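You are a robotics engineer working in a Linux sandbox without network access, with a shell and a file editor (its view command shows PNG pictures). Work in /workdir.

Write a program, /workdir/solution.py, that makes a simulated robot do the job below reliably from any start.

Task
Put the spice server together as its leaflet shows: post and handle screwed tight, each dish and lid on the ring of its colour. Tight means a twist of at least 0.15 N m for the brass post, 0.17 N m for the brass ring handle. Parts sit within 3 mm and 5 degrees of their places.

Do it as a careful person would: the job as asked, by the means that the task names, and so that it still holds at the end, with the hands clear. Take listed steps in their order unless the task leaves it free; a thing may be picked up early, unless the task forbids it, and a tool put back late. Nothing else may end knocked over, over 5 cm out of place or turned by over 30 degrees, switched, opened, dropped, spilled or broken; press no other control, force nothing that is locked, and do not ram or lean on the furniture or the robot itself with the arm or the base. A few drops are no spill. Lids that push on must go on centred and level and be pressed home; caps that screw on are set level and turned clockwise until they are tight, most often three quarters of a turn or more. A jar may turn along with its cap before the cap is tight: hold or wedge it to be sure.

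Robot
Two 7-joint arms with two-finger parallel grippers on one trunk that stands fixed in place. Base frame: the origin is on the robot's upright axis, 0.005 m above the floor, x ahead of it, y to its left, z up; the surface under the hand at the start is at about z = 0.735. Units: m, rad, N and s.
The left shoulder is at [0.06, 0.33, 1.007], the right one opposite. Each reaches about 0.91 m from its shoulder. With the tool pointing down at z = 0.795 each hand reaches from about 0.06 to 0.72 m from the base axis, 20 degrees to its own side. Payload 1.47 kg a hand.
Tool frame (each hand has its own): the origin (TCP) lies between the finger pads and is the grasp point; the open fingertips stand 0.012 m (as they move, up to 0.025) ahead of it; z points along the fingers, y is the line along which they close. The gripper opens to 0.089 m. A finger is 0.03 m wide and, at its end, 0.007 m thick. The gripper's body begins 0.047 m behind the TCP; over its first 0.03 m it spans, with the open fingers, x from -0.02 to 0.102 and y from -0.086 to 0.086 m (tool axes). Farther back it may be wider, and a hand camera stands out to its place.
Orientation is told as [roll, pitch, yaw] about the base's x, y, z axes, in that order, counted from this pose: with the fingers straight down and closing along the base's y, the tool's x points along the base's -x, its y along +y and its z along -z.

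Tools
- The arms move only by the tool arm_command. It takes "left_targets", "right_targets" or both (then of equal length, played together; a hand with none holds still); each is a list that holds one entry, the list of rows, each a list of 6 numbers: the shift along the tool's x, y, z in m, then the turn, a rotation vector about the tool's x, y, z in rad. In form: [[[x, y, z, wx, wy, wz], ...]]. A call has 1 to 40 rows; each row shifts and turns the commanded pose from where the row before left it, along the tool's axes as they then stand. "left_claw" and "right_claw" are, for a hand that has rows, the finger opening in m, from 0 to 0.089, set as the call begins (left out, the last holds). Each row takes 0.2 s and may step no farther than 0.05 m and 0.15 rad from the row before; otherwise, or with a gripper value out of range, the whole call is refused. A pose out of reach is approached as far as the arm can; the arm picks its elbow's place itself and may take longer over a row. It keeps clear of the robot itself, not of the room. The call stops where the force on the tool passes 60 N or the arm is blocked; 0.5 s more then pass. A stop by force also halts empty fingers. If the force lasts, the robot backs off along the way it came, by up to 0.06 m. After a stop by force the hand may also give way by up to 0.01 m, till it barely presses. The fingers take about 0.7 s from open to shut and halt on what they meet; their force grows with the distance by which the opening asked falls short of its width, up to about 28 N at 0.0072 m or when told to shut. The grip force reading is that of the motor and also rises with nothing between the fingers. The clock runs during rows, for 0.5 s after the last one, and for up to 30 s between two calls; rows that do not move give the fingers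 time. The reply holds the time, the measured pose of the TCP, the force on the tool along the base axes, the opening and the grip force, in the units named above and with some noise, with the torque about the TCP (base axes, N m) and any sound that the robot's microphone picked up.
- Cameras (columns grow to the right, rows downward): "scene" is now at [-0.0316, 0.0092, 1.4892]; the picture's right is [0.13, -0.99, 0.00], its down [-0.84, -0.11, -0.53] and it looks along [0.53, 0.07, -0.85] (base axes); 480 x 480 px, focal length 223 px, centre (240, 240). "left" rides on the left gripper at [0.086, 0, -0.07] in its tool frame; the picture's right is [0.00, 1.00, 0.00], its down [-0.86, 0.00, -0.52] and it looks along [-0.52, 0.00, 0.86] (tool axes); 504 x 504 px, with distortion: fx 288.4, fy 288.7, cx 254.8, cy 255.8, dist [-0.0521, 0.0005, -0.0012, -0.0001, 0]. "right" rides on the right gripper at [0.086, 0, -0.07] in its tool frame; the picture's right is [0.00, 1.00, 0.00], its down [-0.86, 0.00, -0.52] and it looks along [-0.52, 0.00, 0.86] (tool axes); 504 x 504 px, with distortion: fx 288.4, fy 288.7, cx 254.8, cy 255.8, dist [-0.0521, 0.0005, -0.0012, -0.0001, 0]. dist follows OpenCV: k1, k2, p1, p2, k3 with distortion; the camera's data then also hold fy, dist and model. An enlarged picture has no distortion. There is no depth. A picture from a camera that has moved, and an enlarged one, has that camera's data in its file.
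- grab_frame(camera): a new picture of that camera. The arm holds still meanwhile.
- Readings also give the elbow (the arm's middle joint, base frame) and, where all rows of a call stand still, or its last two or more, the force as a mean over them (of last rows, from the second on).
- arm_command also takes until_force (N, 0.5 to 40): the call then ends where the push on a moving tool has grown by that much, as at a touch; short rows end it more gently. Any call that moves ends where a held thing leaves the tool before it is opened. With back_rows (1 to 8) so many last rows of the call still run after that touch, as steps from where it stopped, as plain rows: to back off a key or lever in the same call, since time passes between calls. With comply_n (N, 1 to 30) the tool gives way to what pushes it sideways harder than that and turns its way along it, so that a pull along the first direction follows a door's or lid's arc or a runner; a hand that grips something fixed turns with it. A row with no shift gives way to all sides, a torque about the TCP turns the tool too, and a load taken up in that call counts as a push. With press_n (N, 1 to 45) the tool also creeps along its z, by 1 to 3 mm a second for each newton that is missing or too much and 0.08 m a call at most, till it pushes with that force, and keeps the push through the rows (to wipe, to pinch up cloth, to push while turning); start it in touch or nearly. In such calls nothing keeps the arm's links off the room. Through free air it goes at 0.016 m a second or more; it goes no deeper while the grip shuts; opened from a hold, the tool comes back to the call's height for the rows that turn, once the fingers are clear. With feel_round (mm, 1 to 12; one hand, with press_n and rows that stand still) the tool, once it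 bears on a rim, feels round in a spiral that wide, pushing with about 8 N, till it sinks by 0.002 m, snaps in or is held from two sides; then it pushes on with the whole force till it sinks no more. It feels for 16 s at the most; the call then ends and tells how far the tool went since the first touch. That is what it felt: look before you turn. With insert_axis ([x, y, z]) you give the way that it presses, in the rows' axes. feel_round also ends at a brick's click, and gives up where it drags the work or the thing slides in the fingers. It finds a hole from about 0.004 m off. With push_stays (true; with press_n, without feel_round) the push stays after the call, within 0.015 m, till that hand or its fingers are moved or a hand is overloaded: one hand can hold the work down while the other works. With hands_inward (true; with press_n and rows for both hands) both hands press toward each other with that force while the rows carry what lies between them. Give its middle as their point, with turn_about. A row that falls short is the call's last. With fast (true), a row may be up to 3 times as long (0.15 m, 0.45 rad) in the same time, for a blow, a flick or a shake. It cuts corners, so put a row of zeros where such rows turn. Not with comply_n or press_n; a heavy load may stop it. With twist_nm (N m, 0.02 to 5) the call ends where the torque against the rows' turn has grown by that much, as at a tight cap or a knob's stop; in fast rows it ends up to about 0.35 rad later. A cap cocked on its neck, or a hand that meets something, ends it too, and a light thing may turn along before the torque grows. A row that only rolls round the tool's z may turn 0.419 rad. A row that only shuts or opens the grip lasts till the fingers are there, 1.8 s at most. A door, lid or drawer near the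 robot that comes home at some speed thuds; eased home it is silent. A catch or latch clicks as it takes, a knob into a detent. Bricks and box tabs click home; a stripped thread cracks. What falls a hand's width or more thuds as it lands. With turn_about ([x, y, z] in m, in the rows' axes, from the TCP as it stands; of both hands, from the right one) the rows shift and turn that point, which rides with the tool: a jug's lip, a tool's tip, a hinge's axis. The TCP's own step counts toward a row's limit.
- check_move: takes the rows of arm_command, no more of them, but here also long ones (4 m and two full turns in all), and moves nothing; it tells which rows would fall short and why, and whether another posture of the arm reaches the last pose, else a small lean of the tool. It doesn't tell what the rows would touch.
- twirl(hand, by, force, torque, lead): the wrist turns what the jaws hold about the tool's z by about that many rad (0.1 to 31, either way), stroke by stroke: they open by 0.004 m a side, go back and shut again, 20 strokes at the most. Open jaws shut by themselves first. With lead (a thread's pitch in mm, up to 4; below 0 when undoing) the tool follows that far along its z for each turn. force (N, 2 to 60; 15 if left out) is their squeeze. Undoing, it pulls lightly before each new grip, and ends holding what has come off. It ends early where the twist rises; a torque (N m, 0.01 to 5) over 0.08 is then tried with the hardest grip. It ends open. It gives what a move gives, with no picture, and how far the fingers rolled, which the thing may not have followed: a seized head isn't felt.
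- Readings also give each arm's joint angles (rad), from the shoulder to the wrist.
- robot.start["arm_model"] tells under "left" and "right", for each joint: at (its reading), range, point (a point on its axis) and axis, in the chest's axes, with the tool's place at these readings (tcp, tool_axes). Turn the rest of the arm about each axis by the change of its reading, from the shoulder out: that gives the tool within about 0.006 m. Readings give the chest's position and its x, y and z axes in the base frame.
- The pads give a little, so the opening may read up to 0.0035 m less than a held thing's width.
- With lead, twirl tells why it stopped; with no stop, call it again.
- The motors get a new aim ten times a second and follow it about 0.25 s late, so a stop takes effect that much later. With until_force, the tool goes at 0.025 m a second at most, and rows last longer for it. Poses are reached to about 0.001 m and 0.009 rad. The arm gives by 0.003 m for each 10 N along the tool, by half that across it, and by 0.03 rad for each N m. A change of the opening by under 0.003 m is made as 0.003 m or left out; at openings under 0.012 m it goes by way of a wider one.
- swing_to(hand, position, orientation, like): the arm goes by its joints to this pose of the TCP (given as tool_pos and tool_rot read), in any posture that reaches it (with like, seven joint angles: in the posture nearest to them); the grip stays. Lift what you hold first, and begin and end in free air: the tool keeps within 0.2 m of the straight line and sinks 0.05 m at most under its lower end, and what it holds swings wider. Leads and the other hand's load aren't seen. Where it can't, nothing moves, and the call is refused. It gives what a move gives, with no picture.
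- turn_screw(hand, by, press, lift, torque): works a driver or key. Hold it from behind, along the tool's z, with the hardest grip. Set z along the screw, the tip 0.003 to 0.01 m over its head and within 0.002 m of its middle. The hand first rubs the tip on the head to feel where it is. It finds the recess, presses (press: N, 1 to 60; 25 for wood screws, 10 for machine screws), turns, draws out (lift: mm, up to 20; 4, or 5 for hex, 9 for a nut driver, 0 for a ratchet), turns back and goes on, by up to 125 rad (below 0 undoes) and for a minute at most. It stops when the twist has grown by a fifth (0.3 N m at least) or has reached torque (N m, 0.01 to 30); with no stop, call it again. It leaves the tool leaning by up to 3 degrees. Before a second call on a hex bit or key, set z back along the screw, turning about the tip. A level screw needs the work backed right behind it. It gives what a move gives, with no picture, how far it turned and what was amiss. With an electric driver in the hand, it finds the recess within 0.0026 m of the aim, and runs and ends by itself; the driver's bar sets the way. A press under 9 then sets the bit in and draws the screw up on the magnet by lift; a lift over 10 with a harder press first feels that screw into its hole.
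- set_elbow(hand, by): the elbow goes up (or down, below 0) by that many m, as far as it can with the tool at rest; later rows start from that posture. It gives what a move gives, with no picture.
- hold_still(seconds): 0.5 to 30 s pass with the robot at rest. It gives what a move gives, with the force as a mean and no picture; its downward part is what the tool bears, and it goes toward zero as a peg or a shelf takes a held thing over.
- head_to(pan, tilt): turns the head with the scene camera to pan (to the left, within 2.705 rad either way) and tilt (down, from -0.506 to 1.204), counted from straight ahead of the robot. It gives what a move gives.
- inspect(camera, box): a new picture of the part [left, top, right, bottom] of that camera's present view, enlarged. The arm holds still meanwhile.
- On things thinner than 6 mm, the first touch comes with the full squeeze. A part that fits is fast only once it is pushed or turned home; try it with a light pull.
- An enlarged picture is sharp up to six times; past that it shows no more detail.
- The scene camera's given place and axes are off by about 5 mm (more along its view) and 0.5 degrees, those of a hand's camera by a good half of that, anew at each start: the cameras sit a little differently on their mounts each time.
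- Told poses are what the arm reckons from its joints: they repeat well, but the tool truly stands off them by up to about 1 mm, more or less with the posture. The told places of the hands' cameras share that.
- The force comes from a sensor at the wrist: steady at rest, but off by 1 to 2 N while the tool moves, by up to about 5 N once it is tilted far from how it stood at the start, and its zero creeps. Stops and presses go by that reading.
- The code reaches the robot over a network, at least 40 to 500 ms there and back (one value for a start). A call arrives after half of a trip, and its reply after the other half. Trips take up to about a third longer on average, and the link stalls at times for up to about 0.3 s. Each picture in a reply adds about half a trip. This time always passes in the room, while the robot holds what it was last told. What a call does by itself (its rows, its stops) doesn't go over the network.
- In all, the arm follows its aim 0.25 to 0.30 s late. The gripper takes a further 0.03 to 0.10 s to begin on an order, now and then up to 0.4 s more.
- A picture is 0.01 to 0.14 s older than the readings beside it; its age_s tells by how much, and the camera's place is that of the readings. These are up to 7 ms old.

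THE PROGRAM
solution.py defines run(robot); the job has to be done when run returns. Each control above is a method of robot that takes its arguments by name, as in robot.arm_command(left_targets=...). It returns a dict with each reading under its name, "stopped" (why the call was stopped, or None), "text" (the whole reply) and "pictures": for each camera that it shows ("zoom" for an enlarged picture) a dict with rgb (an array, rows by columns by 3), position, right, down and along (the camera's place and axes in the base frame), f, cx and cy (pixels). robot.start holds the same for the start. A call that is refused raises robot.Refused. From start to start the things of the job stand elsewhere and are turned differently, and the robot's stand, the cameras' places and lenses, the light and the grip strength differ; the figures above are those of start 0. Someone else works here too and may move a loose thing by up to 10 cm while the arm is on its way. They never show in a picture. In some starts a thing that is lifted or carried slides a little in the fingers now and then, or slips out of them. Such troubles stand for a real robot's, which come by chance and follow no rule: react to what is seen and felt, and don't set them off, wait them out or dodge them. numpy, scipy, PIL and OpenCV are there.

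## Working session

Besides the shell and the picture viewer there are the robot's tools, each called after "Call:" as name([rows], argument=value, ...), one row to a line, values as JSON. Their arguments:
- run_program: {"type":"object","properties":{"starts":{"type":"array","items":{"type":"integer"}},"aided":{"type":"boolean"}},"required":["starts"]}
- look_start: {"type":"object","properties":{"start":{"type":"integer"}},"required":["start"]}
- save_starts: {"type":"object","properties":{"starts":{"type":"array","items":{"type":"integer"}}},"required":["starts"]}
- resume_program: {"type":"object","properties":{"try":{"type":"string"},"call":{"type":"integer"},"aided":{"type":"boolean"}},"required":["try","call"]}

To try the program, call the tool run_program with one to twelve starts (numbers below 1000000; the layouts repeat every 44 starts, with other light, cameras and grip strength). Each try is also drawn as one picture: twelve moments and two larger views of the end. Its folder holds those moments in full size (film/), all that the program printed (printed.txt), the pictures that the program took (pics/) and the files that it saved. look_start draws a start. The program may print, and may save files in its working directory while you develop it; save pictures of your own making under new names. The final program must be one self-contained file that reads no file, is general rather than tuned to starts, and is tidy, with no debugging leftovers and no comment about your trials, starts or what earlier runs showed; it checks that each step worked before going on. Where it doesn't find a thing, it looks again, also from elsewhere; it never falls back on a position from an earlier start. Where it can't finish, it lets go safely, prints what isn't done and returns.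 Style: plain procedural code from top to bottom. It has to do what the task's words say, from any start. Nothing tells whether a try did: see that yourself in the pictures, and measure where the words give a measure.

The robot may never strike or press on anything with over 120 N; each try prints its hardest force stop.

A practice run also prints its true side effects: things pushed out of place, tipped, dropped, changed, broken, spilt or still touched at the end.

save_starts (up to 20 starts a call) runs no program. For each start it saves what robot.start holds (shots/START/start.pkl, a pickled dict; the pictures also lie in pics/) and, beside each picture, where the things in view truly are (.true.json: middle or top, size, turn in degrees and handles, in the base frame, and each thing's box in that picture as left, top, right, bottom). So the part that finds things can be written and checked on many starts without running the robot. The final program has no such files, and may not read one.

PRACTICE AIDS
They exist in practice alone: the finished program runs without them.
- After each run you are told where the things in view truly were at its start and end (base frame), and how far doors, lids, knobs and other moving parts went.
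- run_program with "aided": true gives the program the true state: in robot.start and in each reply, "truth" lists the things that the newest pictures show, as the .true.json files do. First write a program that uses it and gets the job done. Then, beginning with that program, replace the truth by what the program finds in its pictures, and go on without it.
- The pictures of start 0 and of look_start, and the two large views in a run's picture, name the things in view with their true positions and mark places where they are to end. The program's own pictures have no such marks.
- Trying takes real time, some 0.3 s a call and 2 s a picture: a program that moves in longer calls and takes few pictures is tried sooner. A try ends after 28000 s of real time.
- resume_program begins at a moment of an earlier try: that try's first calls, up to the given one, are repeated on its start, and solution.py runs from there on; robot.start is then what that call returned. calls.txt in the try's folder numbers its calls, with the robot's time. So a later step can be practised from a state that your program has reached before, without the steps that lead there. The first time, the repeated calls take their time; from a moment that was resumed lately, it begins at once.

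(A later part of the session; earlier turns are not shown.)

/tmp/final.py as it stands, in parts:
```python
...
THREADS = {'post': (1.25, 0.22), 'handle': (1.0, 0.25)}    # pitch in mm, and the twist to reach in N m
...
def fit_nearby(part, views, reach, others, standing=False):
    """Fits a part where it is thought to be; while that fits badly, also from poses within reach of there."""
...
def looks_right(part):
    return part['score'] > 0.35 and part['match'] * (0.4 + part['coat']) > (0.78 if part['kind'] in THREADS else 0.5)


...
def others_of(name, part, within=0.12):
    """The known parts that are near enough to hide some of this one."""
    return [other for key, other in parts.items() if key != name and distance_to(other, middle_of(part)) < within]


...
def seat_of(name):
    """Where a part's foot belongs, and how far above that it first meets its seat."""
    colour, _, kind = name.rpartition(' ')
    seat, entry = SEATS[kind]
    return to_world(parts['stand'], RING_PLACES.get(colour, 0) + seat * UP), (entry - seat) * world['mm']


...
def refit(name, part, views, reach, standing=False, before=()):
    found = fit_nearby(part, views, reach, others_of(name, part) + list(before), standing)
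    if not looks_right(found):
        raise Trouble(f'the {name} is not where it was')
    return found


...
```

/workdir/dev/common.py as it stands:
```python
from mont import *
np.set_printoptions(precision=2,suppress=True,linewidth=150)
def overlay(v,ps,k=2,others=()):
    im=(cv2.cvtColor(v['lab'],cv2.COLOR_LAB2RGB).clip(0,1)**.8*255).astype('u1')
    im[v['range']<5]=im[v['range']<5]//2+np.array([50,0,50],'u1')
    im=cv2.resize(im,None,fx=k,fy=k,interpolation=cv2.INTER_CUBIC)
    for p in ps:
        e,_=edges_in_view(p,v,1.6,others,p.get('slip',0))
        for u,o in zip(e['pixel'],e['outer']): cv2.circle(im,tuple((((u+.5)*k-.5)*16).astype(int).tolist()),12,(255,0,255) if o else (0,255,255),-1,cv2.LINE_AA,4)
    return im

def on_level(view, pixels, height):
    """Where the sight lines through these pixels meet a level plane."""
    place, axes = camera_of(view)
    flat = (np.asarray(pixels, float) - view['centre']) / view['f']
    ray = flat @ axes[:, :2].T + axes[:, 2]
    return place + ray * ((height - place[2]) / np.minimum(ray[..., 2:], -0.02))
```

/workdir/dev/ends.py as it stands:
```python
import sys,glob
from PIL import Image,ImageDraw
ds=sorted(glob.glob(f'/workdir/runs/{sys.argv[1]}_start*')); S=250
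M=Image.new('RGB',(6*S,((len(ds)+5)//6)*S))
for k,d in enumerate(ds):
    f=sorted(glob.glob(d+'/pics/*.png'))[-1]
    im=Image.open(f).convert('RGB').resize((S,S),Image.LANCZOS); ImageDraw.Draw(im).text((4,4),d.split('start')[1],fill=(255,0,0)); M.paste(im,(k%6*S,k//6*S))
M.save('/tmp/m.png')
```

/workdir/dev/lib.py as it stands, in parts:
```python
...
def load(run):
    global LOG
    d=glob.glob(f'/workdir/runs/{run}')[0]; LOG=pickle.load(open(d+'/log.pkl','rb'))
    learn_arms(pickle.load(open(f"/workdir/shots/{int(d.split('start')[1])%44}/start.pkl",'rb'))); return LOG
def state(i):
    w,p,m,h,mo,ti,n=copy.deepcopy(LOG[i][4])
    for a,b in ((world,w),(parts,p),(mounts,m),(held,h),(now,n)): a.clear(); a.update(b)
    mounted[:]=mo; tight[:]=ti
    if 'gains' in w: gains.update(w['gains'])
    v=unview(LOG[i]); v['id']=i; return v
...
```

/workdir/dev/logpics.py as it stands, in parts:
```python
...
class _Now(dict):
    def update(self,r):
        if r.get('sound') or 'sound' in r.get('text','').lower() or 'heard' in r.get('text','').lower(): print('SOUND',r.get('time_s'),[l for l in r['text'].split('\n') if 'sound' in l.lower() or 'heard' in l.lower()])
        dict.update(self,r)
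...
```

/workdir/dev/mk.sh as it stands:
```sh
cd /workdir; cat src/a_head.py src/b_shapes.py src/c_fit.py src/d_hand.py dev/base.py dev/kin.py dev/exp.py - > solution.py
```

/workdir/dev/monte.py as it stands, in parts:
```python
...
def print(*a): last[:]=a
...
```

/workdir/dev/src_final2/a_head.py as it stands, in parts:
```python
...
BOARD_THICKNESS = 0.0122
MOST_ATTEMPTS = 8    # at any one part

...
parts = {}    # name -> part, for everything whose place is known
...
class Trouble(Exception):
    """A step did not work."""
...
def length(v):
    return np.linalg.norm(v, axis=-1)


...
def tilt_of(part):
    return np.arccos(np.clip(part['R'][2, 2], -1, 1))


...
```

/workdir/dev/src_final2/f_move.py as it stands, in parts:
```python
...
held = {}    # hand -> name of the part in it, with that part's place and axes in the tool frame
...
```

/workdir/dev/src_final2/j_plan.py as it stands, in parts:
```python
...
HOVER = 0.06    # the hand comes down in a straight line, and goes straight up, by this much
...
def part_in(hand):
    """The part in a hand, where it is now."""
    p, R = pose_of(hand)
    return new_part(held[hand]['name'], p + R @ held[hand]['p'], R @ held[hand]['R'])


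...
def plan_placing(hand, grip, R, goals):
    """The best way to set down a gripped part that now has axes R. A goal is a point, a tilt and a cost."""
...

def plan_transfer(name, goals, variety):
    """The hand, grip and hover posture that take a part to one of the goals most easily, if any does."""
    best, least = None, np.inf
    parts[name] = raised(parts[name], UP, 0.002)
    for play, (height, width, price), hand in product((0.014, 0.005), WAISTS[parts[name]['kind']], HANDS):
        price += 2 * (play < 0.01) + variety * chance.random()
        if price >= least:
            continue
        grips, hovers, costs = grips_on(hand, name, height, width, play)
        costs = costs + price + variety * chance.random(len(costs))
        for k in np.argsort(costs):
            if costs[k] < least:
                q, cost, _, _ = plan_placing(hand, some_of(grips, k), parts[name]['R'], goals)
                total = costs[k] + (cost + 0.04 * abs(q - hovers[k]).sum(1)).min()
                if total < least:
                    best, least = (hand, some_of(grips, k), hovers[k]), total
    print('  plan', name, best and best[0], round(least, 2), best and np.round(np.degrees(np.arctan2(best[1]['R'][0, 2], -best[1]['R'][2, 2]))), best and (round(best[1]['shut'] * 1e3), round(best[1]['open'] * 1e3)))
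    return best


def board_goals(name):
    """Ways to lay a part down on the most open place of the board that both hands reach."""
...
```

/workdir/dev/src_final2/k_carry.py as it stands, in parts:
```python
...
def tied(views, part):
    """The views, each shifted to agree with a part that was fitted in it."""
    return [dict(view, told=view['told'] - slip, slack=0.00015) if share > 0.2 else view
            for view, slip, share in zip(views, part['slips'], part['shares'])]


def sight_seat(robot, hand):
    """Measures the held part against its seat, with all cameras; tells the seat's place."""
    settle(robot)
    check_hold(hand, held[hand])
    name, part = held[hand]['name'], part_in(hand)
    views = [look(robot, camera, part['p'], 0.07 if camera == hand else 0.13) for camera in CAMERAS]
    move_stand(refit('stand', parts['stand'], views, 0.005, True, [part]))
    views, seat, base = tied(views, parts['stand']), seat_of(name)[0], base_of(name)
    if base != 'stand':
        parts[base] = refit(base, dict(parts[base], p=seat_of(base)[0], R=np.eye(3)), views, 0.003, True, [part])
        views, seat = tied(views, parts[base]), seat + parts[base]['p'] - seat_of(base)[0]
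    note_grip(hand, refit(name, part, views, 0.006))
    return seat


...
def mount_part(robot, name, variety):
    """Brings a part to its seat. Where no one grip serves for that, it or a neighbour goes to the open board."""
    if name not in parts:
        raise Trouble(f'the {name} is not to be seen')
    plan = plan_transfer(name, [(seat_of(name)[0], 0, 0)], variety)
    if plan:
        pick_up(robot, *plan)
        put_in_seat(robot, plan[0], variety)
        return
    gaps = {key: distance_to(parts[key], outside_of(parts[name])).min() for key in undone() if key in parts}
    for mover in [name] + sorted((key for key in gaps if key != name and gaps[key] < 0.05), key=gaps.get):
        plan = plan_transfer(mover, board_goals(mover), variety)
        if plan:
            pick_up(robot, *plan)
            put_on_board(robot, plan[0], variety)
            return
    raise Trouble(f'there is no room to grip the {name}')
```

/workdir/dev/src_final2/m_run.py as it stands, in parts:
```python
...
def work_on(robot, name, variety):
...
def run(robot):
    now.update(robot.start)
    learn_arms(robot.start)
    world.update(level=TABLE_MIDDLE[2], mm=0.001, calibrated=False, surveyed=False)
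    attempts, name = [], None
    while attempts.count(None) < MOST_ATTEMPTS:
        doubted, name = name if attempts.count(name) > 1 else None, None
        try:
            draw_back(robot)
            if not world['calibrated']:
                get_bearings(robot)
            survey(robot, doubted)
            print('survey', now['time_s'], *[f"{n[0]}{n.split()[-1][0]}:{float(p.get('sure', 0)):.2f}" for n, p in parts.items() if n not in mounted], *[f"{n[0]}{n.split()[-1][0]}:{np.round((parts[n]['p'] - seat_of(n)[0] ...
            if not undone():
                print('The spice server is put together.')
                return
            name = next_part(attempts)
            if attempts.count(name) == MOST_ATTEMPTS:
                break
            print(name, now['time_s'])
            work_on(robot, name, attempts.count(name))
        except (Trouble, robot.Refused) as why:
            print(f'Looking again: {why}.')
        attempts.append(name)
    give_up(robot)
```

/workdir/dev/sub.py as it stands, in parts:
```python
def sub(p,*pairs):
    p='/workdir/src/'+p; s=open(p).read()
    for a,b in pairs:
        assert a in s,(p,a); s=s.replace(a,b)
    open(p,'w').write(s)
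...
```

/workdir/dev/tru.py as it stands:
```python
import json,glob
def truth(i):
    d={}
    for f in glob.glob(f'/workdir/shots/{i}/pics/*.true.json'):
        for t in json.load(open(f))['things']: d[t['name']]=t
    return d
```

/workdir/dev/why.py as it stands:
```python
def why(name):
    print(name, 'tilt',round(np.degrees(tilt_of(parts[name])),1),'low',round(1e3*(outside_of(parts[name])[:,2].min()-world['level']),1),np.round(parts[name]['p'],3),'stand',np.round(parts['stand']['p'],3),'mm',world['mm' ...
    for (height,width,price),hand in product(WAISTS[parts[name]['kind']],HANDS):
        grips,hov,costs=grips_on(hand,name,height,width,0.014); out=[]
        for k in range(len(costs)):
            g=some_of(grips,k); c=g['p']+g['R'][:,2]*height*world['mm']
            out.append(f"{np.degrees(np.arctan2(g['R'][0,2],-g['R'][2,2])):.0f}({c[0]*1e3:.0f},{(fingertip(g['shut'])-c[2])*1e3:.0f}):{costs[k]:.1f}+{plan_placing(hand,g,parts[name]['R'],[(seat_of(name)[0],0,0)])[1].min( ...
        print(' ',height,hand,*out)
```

```bash
cd /workdir; cp dev/final_v2.py solution.py; sed -n '/^green dish/,/^yellow lid/p' runs/044_start3087/log.txt | grep -v "closer\|refit stand" | cut -c1-150 | head -90
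```

```text
green dish 836.9
  plan green dish left 4.59 -52.0 (57, 71)
    refit green dish 0.81 0.82 0.87 1.0 [-0.4  0.8 -0.4] 0.6 154
    refit green dish 0.8 0.81 0.87 1.0 [-0.  -0.   0.1] 0.0 154
    refit green dish 0.78 0.78 0.82 1.0 [ 0.4  0.2 -1.2] 0.3 155
    refit green dish 0.8 0.79 0.84 2.0 [-0.1  0.   0.1] 0.2 155
   down False [-0.9 -0.7 -1.1] False [0.1 0.  0.3] 1.9
    refit green dish 0.75 0.74 0.87 0.73 [ 1.1 -0.4 -2.2] 0.7 156
Looking again: the green dish can't be set down from this grip.
survey 881.7 ss:0.00 bd:0.46 bl:0.44 gl:0.48 yl:0.64 pp:[0.4 0.1 0. ]0.0 hh:[-0.   0.2 -0.1]0.4 yd:[ 0.   0.6 -0.5]0.1
green dish 881.7
Looking again: the green dish can't be set down from this grip.
survey 891.4 ss:0.00 bd:0.46 bl:0.43 gl:0.47 yl:0.64 pp:[0.4 0.1 0. ]0.0 hh:[-0.   0.2 -0.1]0.4 yd:[ 0.   0.6 -0.5]0.1
green dish 891.4
survey 952.0 ss:0.00 bd:0.52 bl:0.42 gl:0.55 yl:0.60 gd:0.67 pp:[0.4 0.1 0. ]0.0 hh:[-0.   0.2 -0.1]0.4 yd:[ 0.5  0.7 -0.6]0.1
blue dish 952.0
  plan blue dish left 0.51 13.0 (57, 71)
    refit blue dish 0.9 0.91 0.88 1.0 [-1.2  1.4 -0.3] 1.4 191
    refit blue dish 0.93 0.91 0.88 1.0 [-0.  0.  0.] 0.1 191
    refit blue dish 0.83 0.87 0.86 1.0 [ 0.5 -0.4 -1.2] 0.4 192
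    refit blue dish 0.87 0.89 0.87 2.0 [-0.3  0.2  0.5] 0.2 192
   down False [-0.1 -0.   0. ] False [0.4 0.2 0.4] 14.3
    refit blue dish 0.87 0.85 0.83 0.73 [ -0.1  -1.  -11. ] 0.9 193
    refit blue dish 0.8 0.84 0.82 1.85 [ 0.4 -0.7  0.7] 0.5 196
   line up [ 0.6  0.4 48.1] 0.4
    refit blue dish 0.79 0.85 0.83 1.79 [-0.2 -0.2  0. ] 0.3 199
   line up [-0.1 -0.1  0.7] 0.5
   lowered [-0.4  0.4  1. ] False
    refit blue dish 0.78 0.83 0.81 1.18 [0.6 0.  0.3] 0.2 202
   seated [0.3 1.  1.3] 0.1
survey 1022.0 ss:0.00 bl:0.55 gl:0.56 yl:0.64 gd:0.58 pp:[0.4 0.1 0. ]0.0 hh:[-0.   0.2 -0.1]0.4 yd:[ 0.3  0.5 -0.7]0.1 bd:[-0.8  0.1 -0.2]0.5
green dish 1022.0
  plan green dish right 4.79 13.0 (57, 71)
    refit green dish 1.0 1.0 0.85 1.0 [0.5 0.5 0.7] 0.8 212
    refit green dish 1.0 1.0 0.85 1.0 [0. 0. 0.] 0.0 212
    refit green dish 0.84 0.89 0.91 1.0 [ 0.4  0.2 -0.8] 0.9 213
    refit green dish 0.91 0.94 0.88 2.0 [-0.  -0.1  0.3] 0.3 213
   down False [ 0.3 -0.6 -0.3] False [0.1 0.4 0.3] 8.9
    refit green dish 0.78 0.78 0.87 0.61 [-0.7 -0.9 -0.6] 0.6 214
Looking again: there is no clear way for the arm.
survey 1064.2 ss:0.00 bl:0.54 gl:0.56 yl:0.63 pp:[0.4 0.1 0. ]0.0 hh:[-0.   0.2 -0.1]0.4 yd:[-0.8  1.   0.2]0.3 bd:[-0.9  0.  -0.1]0.5
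green dish 1064.2
    refit green dish 0.74 0.64 0.82 1.19 [ 1.6  0.1 -1.1] 2.0 226
   line up [-0.1  0.5 46.5] 2.0
    refit green dish 0.63 0.62 0.77 1.29 [-0.1 -0.1  0.2] 0.3 229
   line up [ 0.5 -0.4  0.7] 0.7
   lowered [ 1.  -0.4  1.6] False
    refit green dish 0.64 0.62 0.82 1.05 [ 0.2  0.4 -0.8] 0.3 232
   seated [0.8 0.3 0.8] 0.3
survey 1112.1 ss:0.00 bl:0.55 gl:0.56 yl:0.64 pp:[0.4 0.1 0. ]0.0 hh:[-0.   0.2 -0.1]0.4 yd:[ 0.4  0.3 -0.5]0.0 gd:[-0.6 -0.8 -0.4]0.2 bd:[-1.   0.1  
yellow lid 1112.1
```

```bash
cd /workdir; ls runs/043_start3087/pics | head -4; python3 - <<'E'
import json,glob,numpy as np
fs=sorted(glob.glob('/workdir/runs/043_start3087/pics/*.json'))
print(len(fs),open(fs[-1]).read()[:500])
L=[l.split() for l in open('/workdir/runs/043_start3087/calls.txt')]
ins=[(k,l) for k,l in enumerate(L) if l[-1]=='inspect']; print(len(ins))
groups=[]
for n,(k,l) in enumerate(ins):
    if groups and k==groups[-1][3]+1: groups[-1][2]+=1; groups[-1][3]=k
    else: groups.append([n,float(l[1]),1,k])
print(' '.join(f"{g[0]}@{g[1]:.0f}x{g[2]}" for g in groups if g[1]>750))
E
```

```text
000_left.json
000_left.png
000_right.json
000_right.png
382 {"position": [-0.0259, 0.012, 1.4959], "right": [0.1557, -0.9878, 0.0], "down": [-0.7822, -0.1233, -0.6106], "along": [0.6032, 0.0951, -0.7919], "f": 1133.6, "cx": 200.9, "cy": 346.0, "age_s": 0.088}
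379
131@761x9 140@780x1 141@786x1 142@797x1 143@805x3 146@814x3 149@820x3 152@827x3 155@838x3 158@858x9 167@879x3 170@886x3 173@889x3 176@896x3 179@911x9 188@938x1 189@942x1 190@955x1 191@962x3 194@968x3 197@979x3 200@996x9 209@1017x1 210@1021x1 211@1031x1 212@1037x3 215@1044x3 218@1051x3 221@1066x9 230@1085x1 231@1089x1 232@1100x1 233@1103x3 236@1115x3 239@1134x9 248@1146x3 251@1157x3 254@1175x9 263@1209x9 272@1217x1 273@1221x1 274@1228x1 275@1231x1 276@1265x3 279@1279x1 280@1283x1 281@1293x1 282@1301x3 285@1314x3 288@1326x3 291@1346x9 300@1365x1 301@1370x1 302@1380x1 303@1387x3 306@1397x3 309@1411x3 312@1429x9 321@1446x3 324@1455x3 327@1467x3 330@1481x3 333@1501x9 342@1535x9 351@1542x1 352@1545x1 353@1551x1 354@1556x1 355@1579x3 358@1590x1 359@1594x1 360@1605x1 361@1612x3 364@1618x3 367@1628x3 370@1646x9
```

```bash
cd /workdir; cat > dev/pics.py <<'E'
import sys,glob
from PIL import Image,ImageDraw
fs=sorted(glob.glob(f'/workdir/runs/{sys.argv[1]}/pics/*.png'))[3:]; C,S=int(sys.argv[2]),int(sys.argv[3]); ids=list(map(int,sys.argv[4:]))
M=Image.new('RGB',(C*S,((len(ids)+C-1)//C)*S))
for k,i in enumerate(ids):
    im=Image.open(fs[i]).convert('RGB').resize((S,S),Image.LANCZOS); ImageDraw.Draw(im).text((4,4),str(i),fill=(255,0,0)); M.paste(im,(k%C*S,k//C*S))
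M.save('/tmp/m.png')
E
python3 dev/pics.py 043_start3087 6 250 140 142 143 144 145 155 167 173 176 177 178 232 233 236 237 238 251 272 274 275 279 281 288 289
```

```text
(no output)
```

View /tmp/m.png

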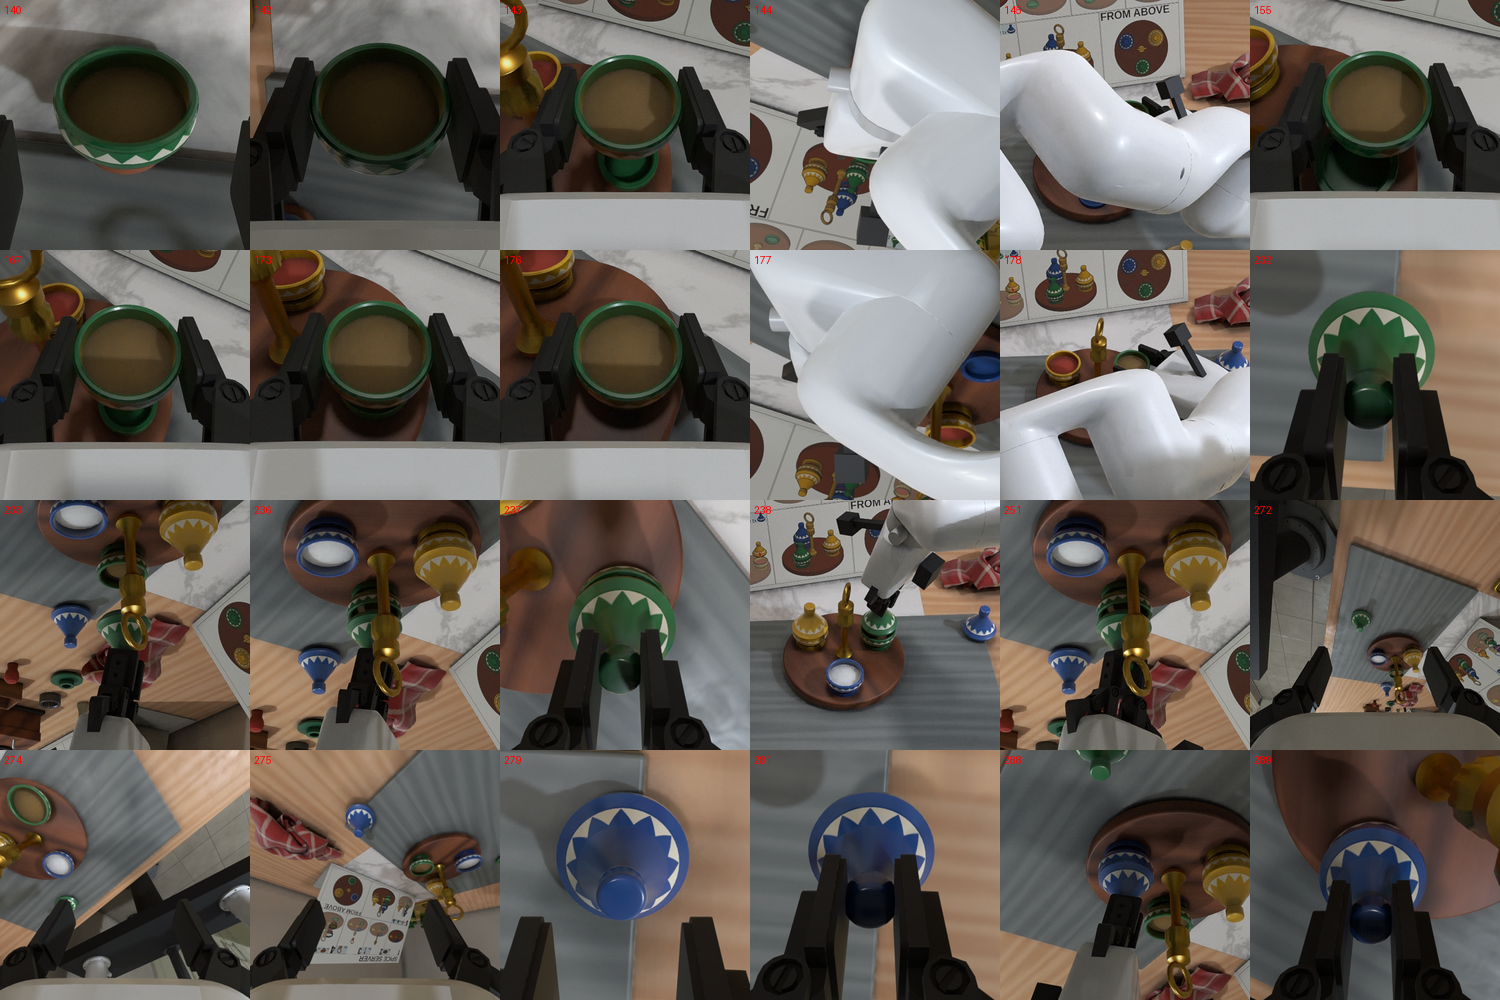

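```bash
cd /workdir; cat > dev/groups.py <<'E'
import sys
L=[l.split() for l in open(f'/workdir/runs/{sys.argv[1]}/calls.txt')]
ins=[(k,l) for k,l in enumerate(L) if l[-1]=='inspect']
groups=[]
for n,(k,l) in enumerate(ins):
    if groups and k==groups[-1][3]+1: groups[-1][2]+=1; groups[-1][3]=k
    else: groups.append([n,float(l[1]),1,k])
print(' '.join(f"{g[0]}@{g[1]:.0f}x{g[2]}" for g in groups if float(sys.argv[2])<g[1]<float(sys.argv[3])))
E
python3 dev/groups.py 043_start3081 50 1100; cat > /tmp/a.py <<'E'
exec(open('/workdir/dev/lib.py').read()); exec(open('/workdir/dev/why.py').read())
load('044_start3087')
state(154); P=copy.deepcopy(parts); state(153); parts.update(P); n='green dish'
why(n)
g=board_goals(n); print(g[0]); plan_transfer(n,g,0); plan_transfer(n,g[:1],0)
state(175); print(held.keys())
g=board_goals(n)
for one in g: print(one,plan_placing('left',held['left'],part_in('left')['R'],[one])[1].min())
state(212); print(np.degrees(tilt_of(parts[n])),parts[n]['p'],parts[n]['R'][:,2]); P=copy.deepcopy(parts); state(211); parts.update(P); why(n)
E
python3 /tmp/a.py
```

```text
8@51x1 9@54x1 10@60x1 11@67x30 41@112x1 42@117x1 43@127x1 44@133x3 47@139x3 50@147x3 53@162x1 54@249x3 57@268x1 58@325x3 61@329x9 70@355x1 71@360x1 72@370x1 73@393x9 82@419x1 83@425x1 84@437x1 85@444x3 88@452x3 91@461x3 94@474x9 103@493x3 106@502x3 109@507x3 112@515x3 115@520x3 118@533x9 127@568x9 136@588x1 137@592x1 138@598x1 139@602x1 140@635x6 146@684x1 147@688x1 148@699x1 149@710x3 152@718x3 155@726x3 158@745x1 159@840x3 162@858x1 163@939x3 166@942x9 175@968x1 176@972x1 177@983x1 178@990x3 181@996x3 184@1003x3 187@1018x9 196@1040x1 197@1045x1 198@1056x1 199@1063x3 202@1069x3 205@1077x3 208@1092x9
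green dish tilt 63.3 low -12.5 [0.68 0.28 0.77] stand [0.6  0.08 0.76] mm 0.000984723126644822
  26.5 left -104(-0,8):1.5+inf -91(0,12):0.9+inf -78(0,12):0.6+inf -65(0,12):0.8+inf -52(-6,8):3.2+1.2 78(-0,12):0.7+inf 91(0,12):0.9+inf 104(0,12):1.5+inf 117(-0,12):2.3+inf
  26.5 right
(array([0.43, 0.16, 0.76]), np.float64(0.0), 0)
  plan green dish left 2.4 78.0 (57, 71)
  plan green dish left 2.4 78.0 (57, 71)
dict_keys([])Traceback (most recent call last):
  File "/tmp/a.py", line 8, in <module>
    for one in g: print(one,plan_placing('left',held['left'],part_in('left')['R'],[one])[1].min())
                                                ~~~~^^^^^^^^
KeyError: 'left'
```

```bash
cd /workdir; sed -i 's/state(175)/state(170)/; /^why(n)/d; /plan_transfer/d' /tmp/a.py; python3 /tmp/a.py; python3 dev/pics.py 043_start3081 6 250 72 85 86 87 88 89 90 91 92 93 103 109 110 111 115 116 117 135
```

```text
dict_keys(['left'])
(array([0.43, 0.16, 0.76]), np.float64(0.0), 0) inf
(array([0.43, 0.16, 0.76]), np.float64(1.117010721276371), 3) 3.006147418090297
(array([0.43, 0.16, 0.76]), np.float64(0.3490658503988659), 6) 6.024091865891501
(array([0.43, 0.16, 0.76]), np.float64(1.5009831567151235), 9) 9.354163929215101
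63.27462692954636 [0.44 0.16 0.78] [-0.88  0.16  0.45]
green dish tilt 63.3 low 0.1 [0.44 0.16 0.78] stand [0.6  0.08 0.76] mm 0.000984723126644822
  26.5 left -104(9,6):2.6+inf -91(0,12):0.8+inf -78(0,12):0.5+inf -65(0,12):0.3+inf -52(0,12):0.2+1.8 -39(0,12):0.7+1.2 -26(0,12):1.2+1.3 -13(0,8):2.2+0.9 13(0,8):2.2+0.9 26(0,12):2.7+1.3 39(0,12):2.2+1.2 52(0,12):2.1+1.8 65(-0,12):2.5+1.3 78(-0,12):1.4+inf 91(0,12):1.6+inf
  26.5 right -104(9,6):3.8+inf -91(0,12):1.0+inf -78(0,12):0.5+inf -65(0,12):0.5+inf -52(0,12):0.6+0.9 -39(0,12):0.8+0.8 -26(0,12):0.9+0.6 -13(0,12):1.0+0.4 13(0,12):1.0+0.4 26(0,12):2.4+0.6 39(0,12):2.3+0.8 52(0,12):2.1+0.9 65(-0,12):2.0+1.0 78(-0,12):0.5+1.6 91(0,12):1.0+inf
```

View /tmp/m.png

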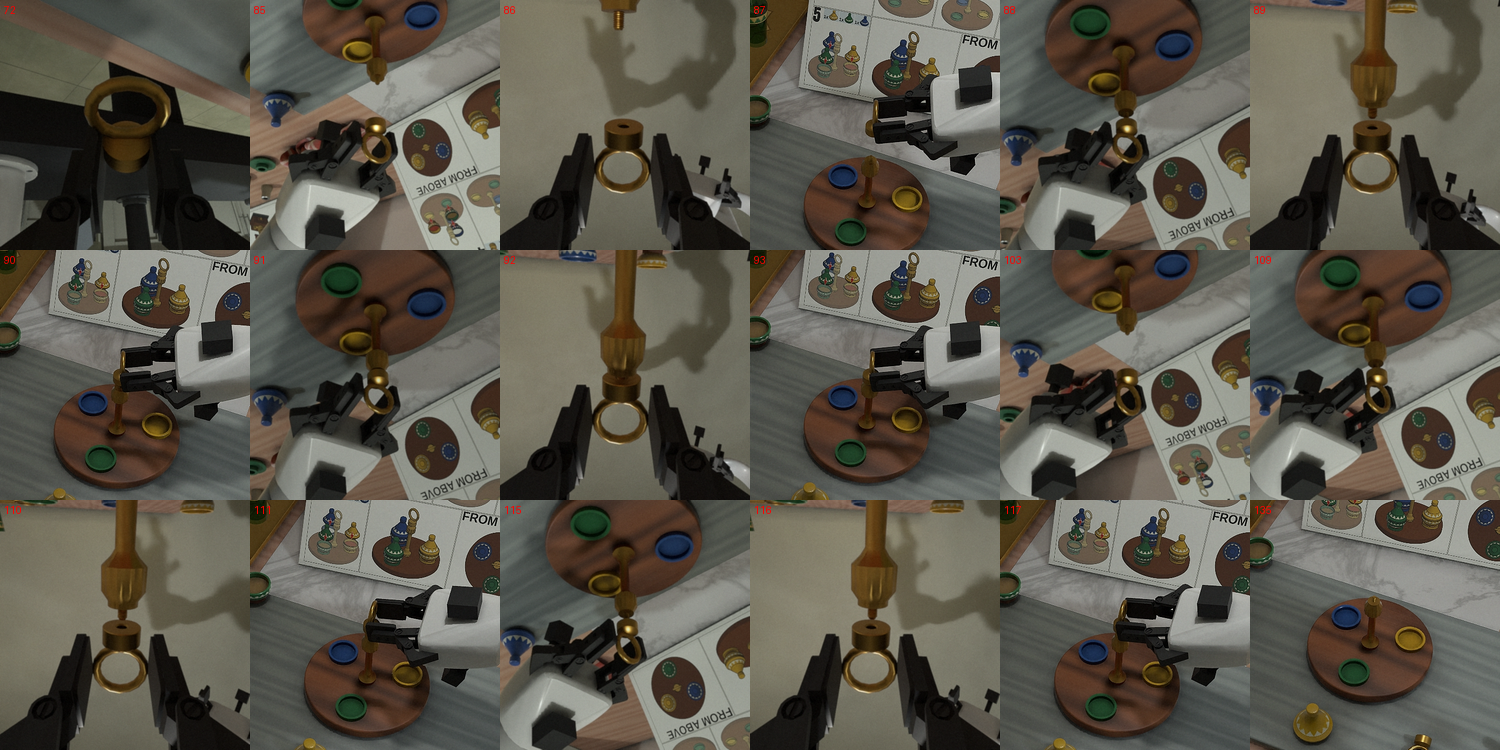

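```bash
cd /workdir; cat > /tmp/e.py <<'E'
exec(open('dev/sub.py').read())
sub('a_head.py',("MOST_ATTEMPTS = 8 ","MOST_ATTEMPTS = 12 "))
sub('m_run.py',("work_on(robot, name, attempts.count(name))","work_on(robot, name, variety=attempts.count(name) % 6)"))
sub('j_plan.py',('''def plan_transfer(name, goals, variety):
    """The hand, grip and hover posture that take a part to one of the goals most easily, if any does."""
    best, least = None, np.inf
''','''def plan_transfer(name, goals, variety, most_cost=np.inf):
    """The hand, grip and hover posture that take a part to one of the goals most easily, if any does."""
    best, least = None, most_cost
'''))
sub('k_carry.py',
("""        parts[base] = refit(base, dict(parts[base], p=seat_of(base)[0], R=np.eye(3)), views, 0.003, True, [part])
        views, seat = tied(views, parts[base]), seat + parts[base]['p'] - seat_of(base)[0]
""","""        seated = dict(parts[base], p=seat_of(base)[0], R=np.eye(3))
        found = fit_nearby(seated, views, 0.003, others_of(base, seated) + [part], True)
        print('    base', base, *np.round([found[k] for k in ('score', 'match', 'coat', 'seen')], 2), np.round(1e3 * (found['p'] - seated['p']), 1), looks_right(found))
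        if looks_right(found) or (found['score'] > 0.45 and length(found['p'] - seated['p']) < 0.002):
            parts[base], views = found, tied(views, found)
        elif part['p'][2] - seat[2] > HOVER / 2:    # lower down, the held part may hide its base
            raise Trouble(f'the {base} is not where it was')
        seat = seat + parts[base]['p'] - seated['p']
"""),
("""    plan = plan_transfer(name, [(seat_of(name)[0], 0, 0)], variety)
""","""    toppled = name not in THREADS and tilt_of(parts[name]) > 0.8
    plan = plan_transfer(name, [(seat_of(name)[0], 0, 0)], variety, 2.5 if toppled and not variety else np.inf)
"""),
("Where no one grip serves for that, it or a neighbour goes to the open board.","Where no one grip serves well for that, it or a neighbour goes to the board."))
E
python3 /tmp/e.py; python3 dev/final.py /tmp/f.py; python3 dev/lint.py /tmp/f.py; awk 'length>120' /tmp/f.py; sh dev/mk2.sh </dev/null
```

```text
unused top {'run'}
```

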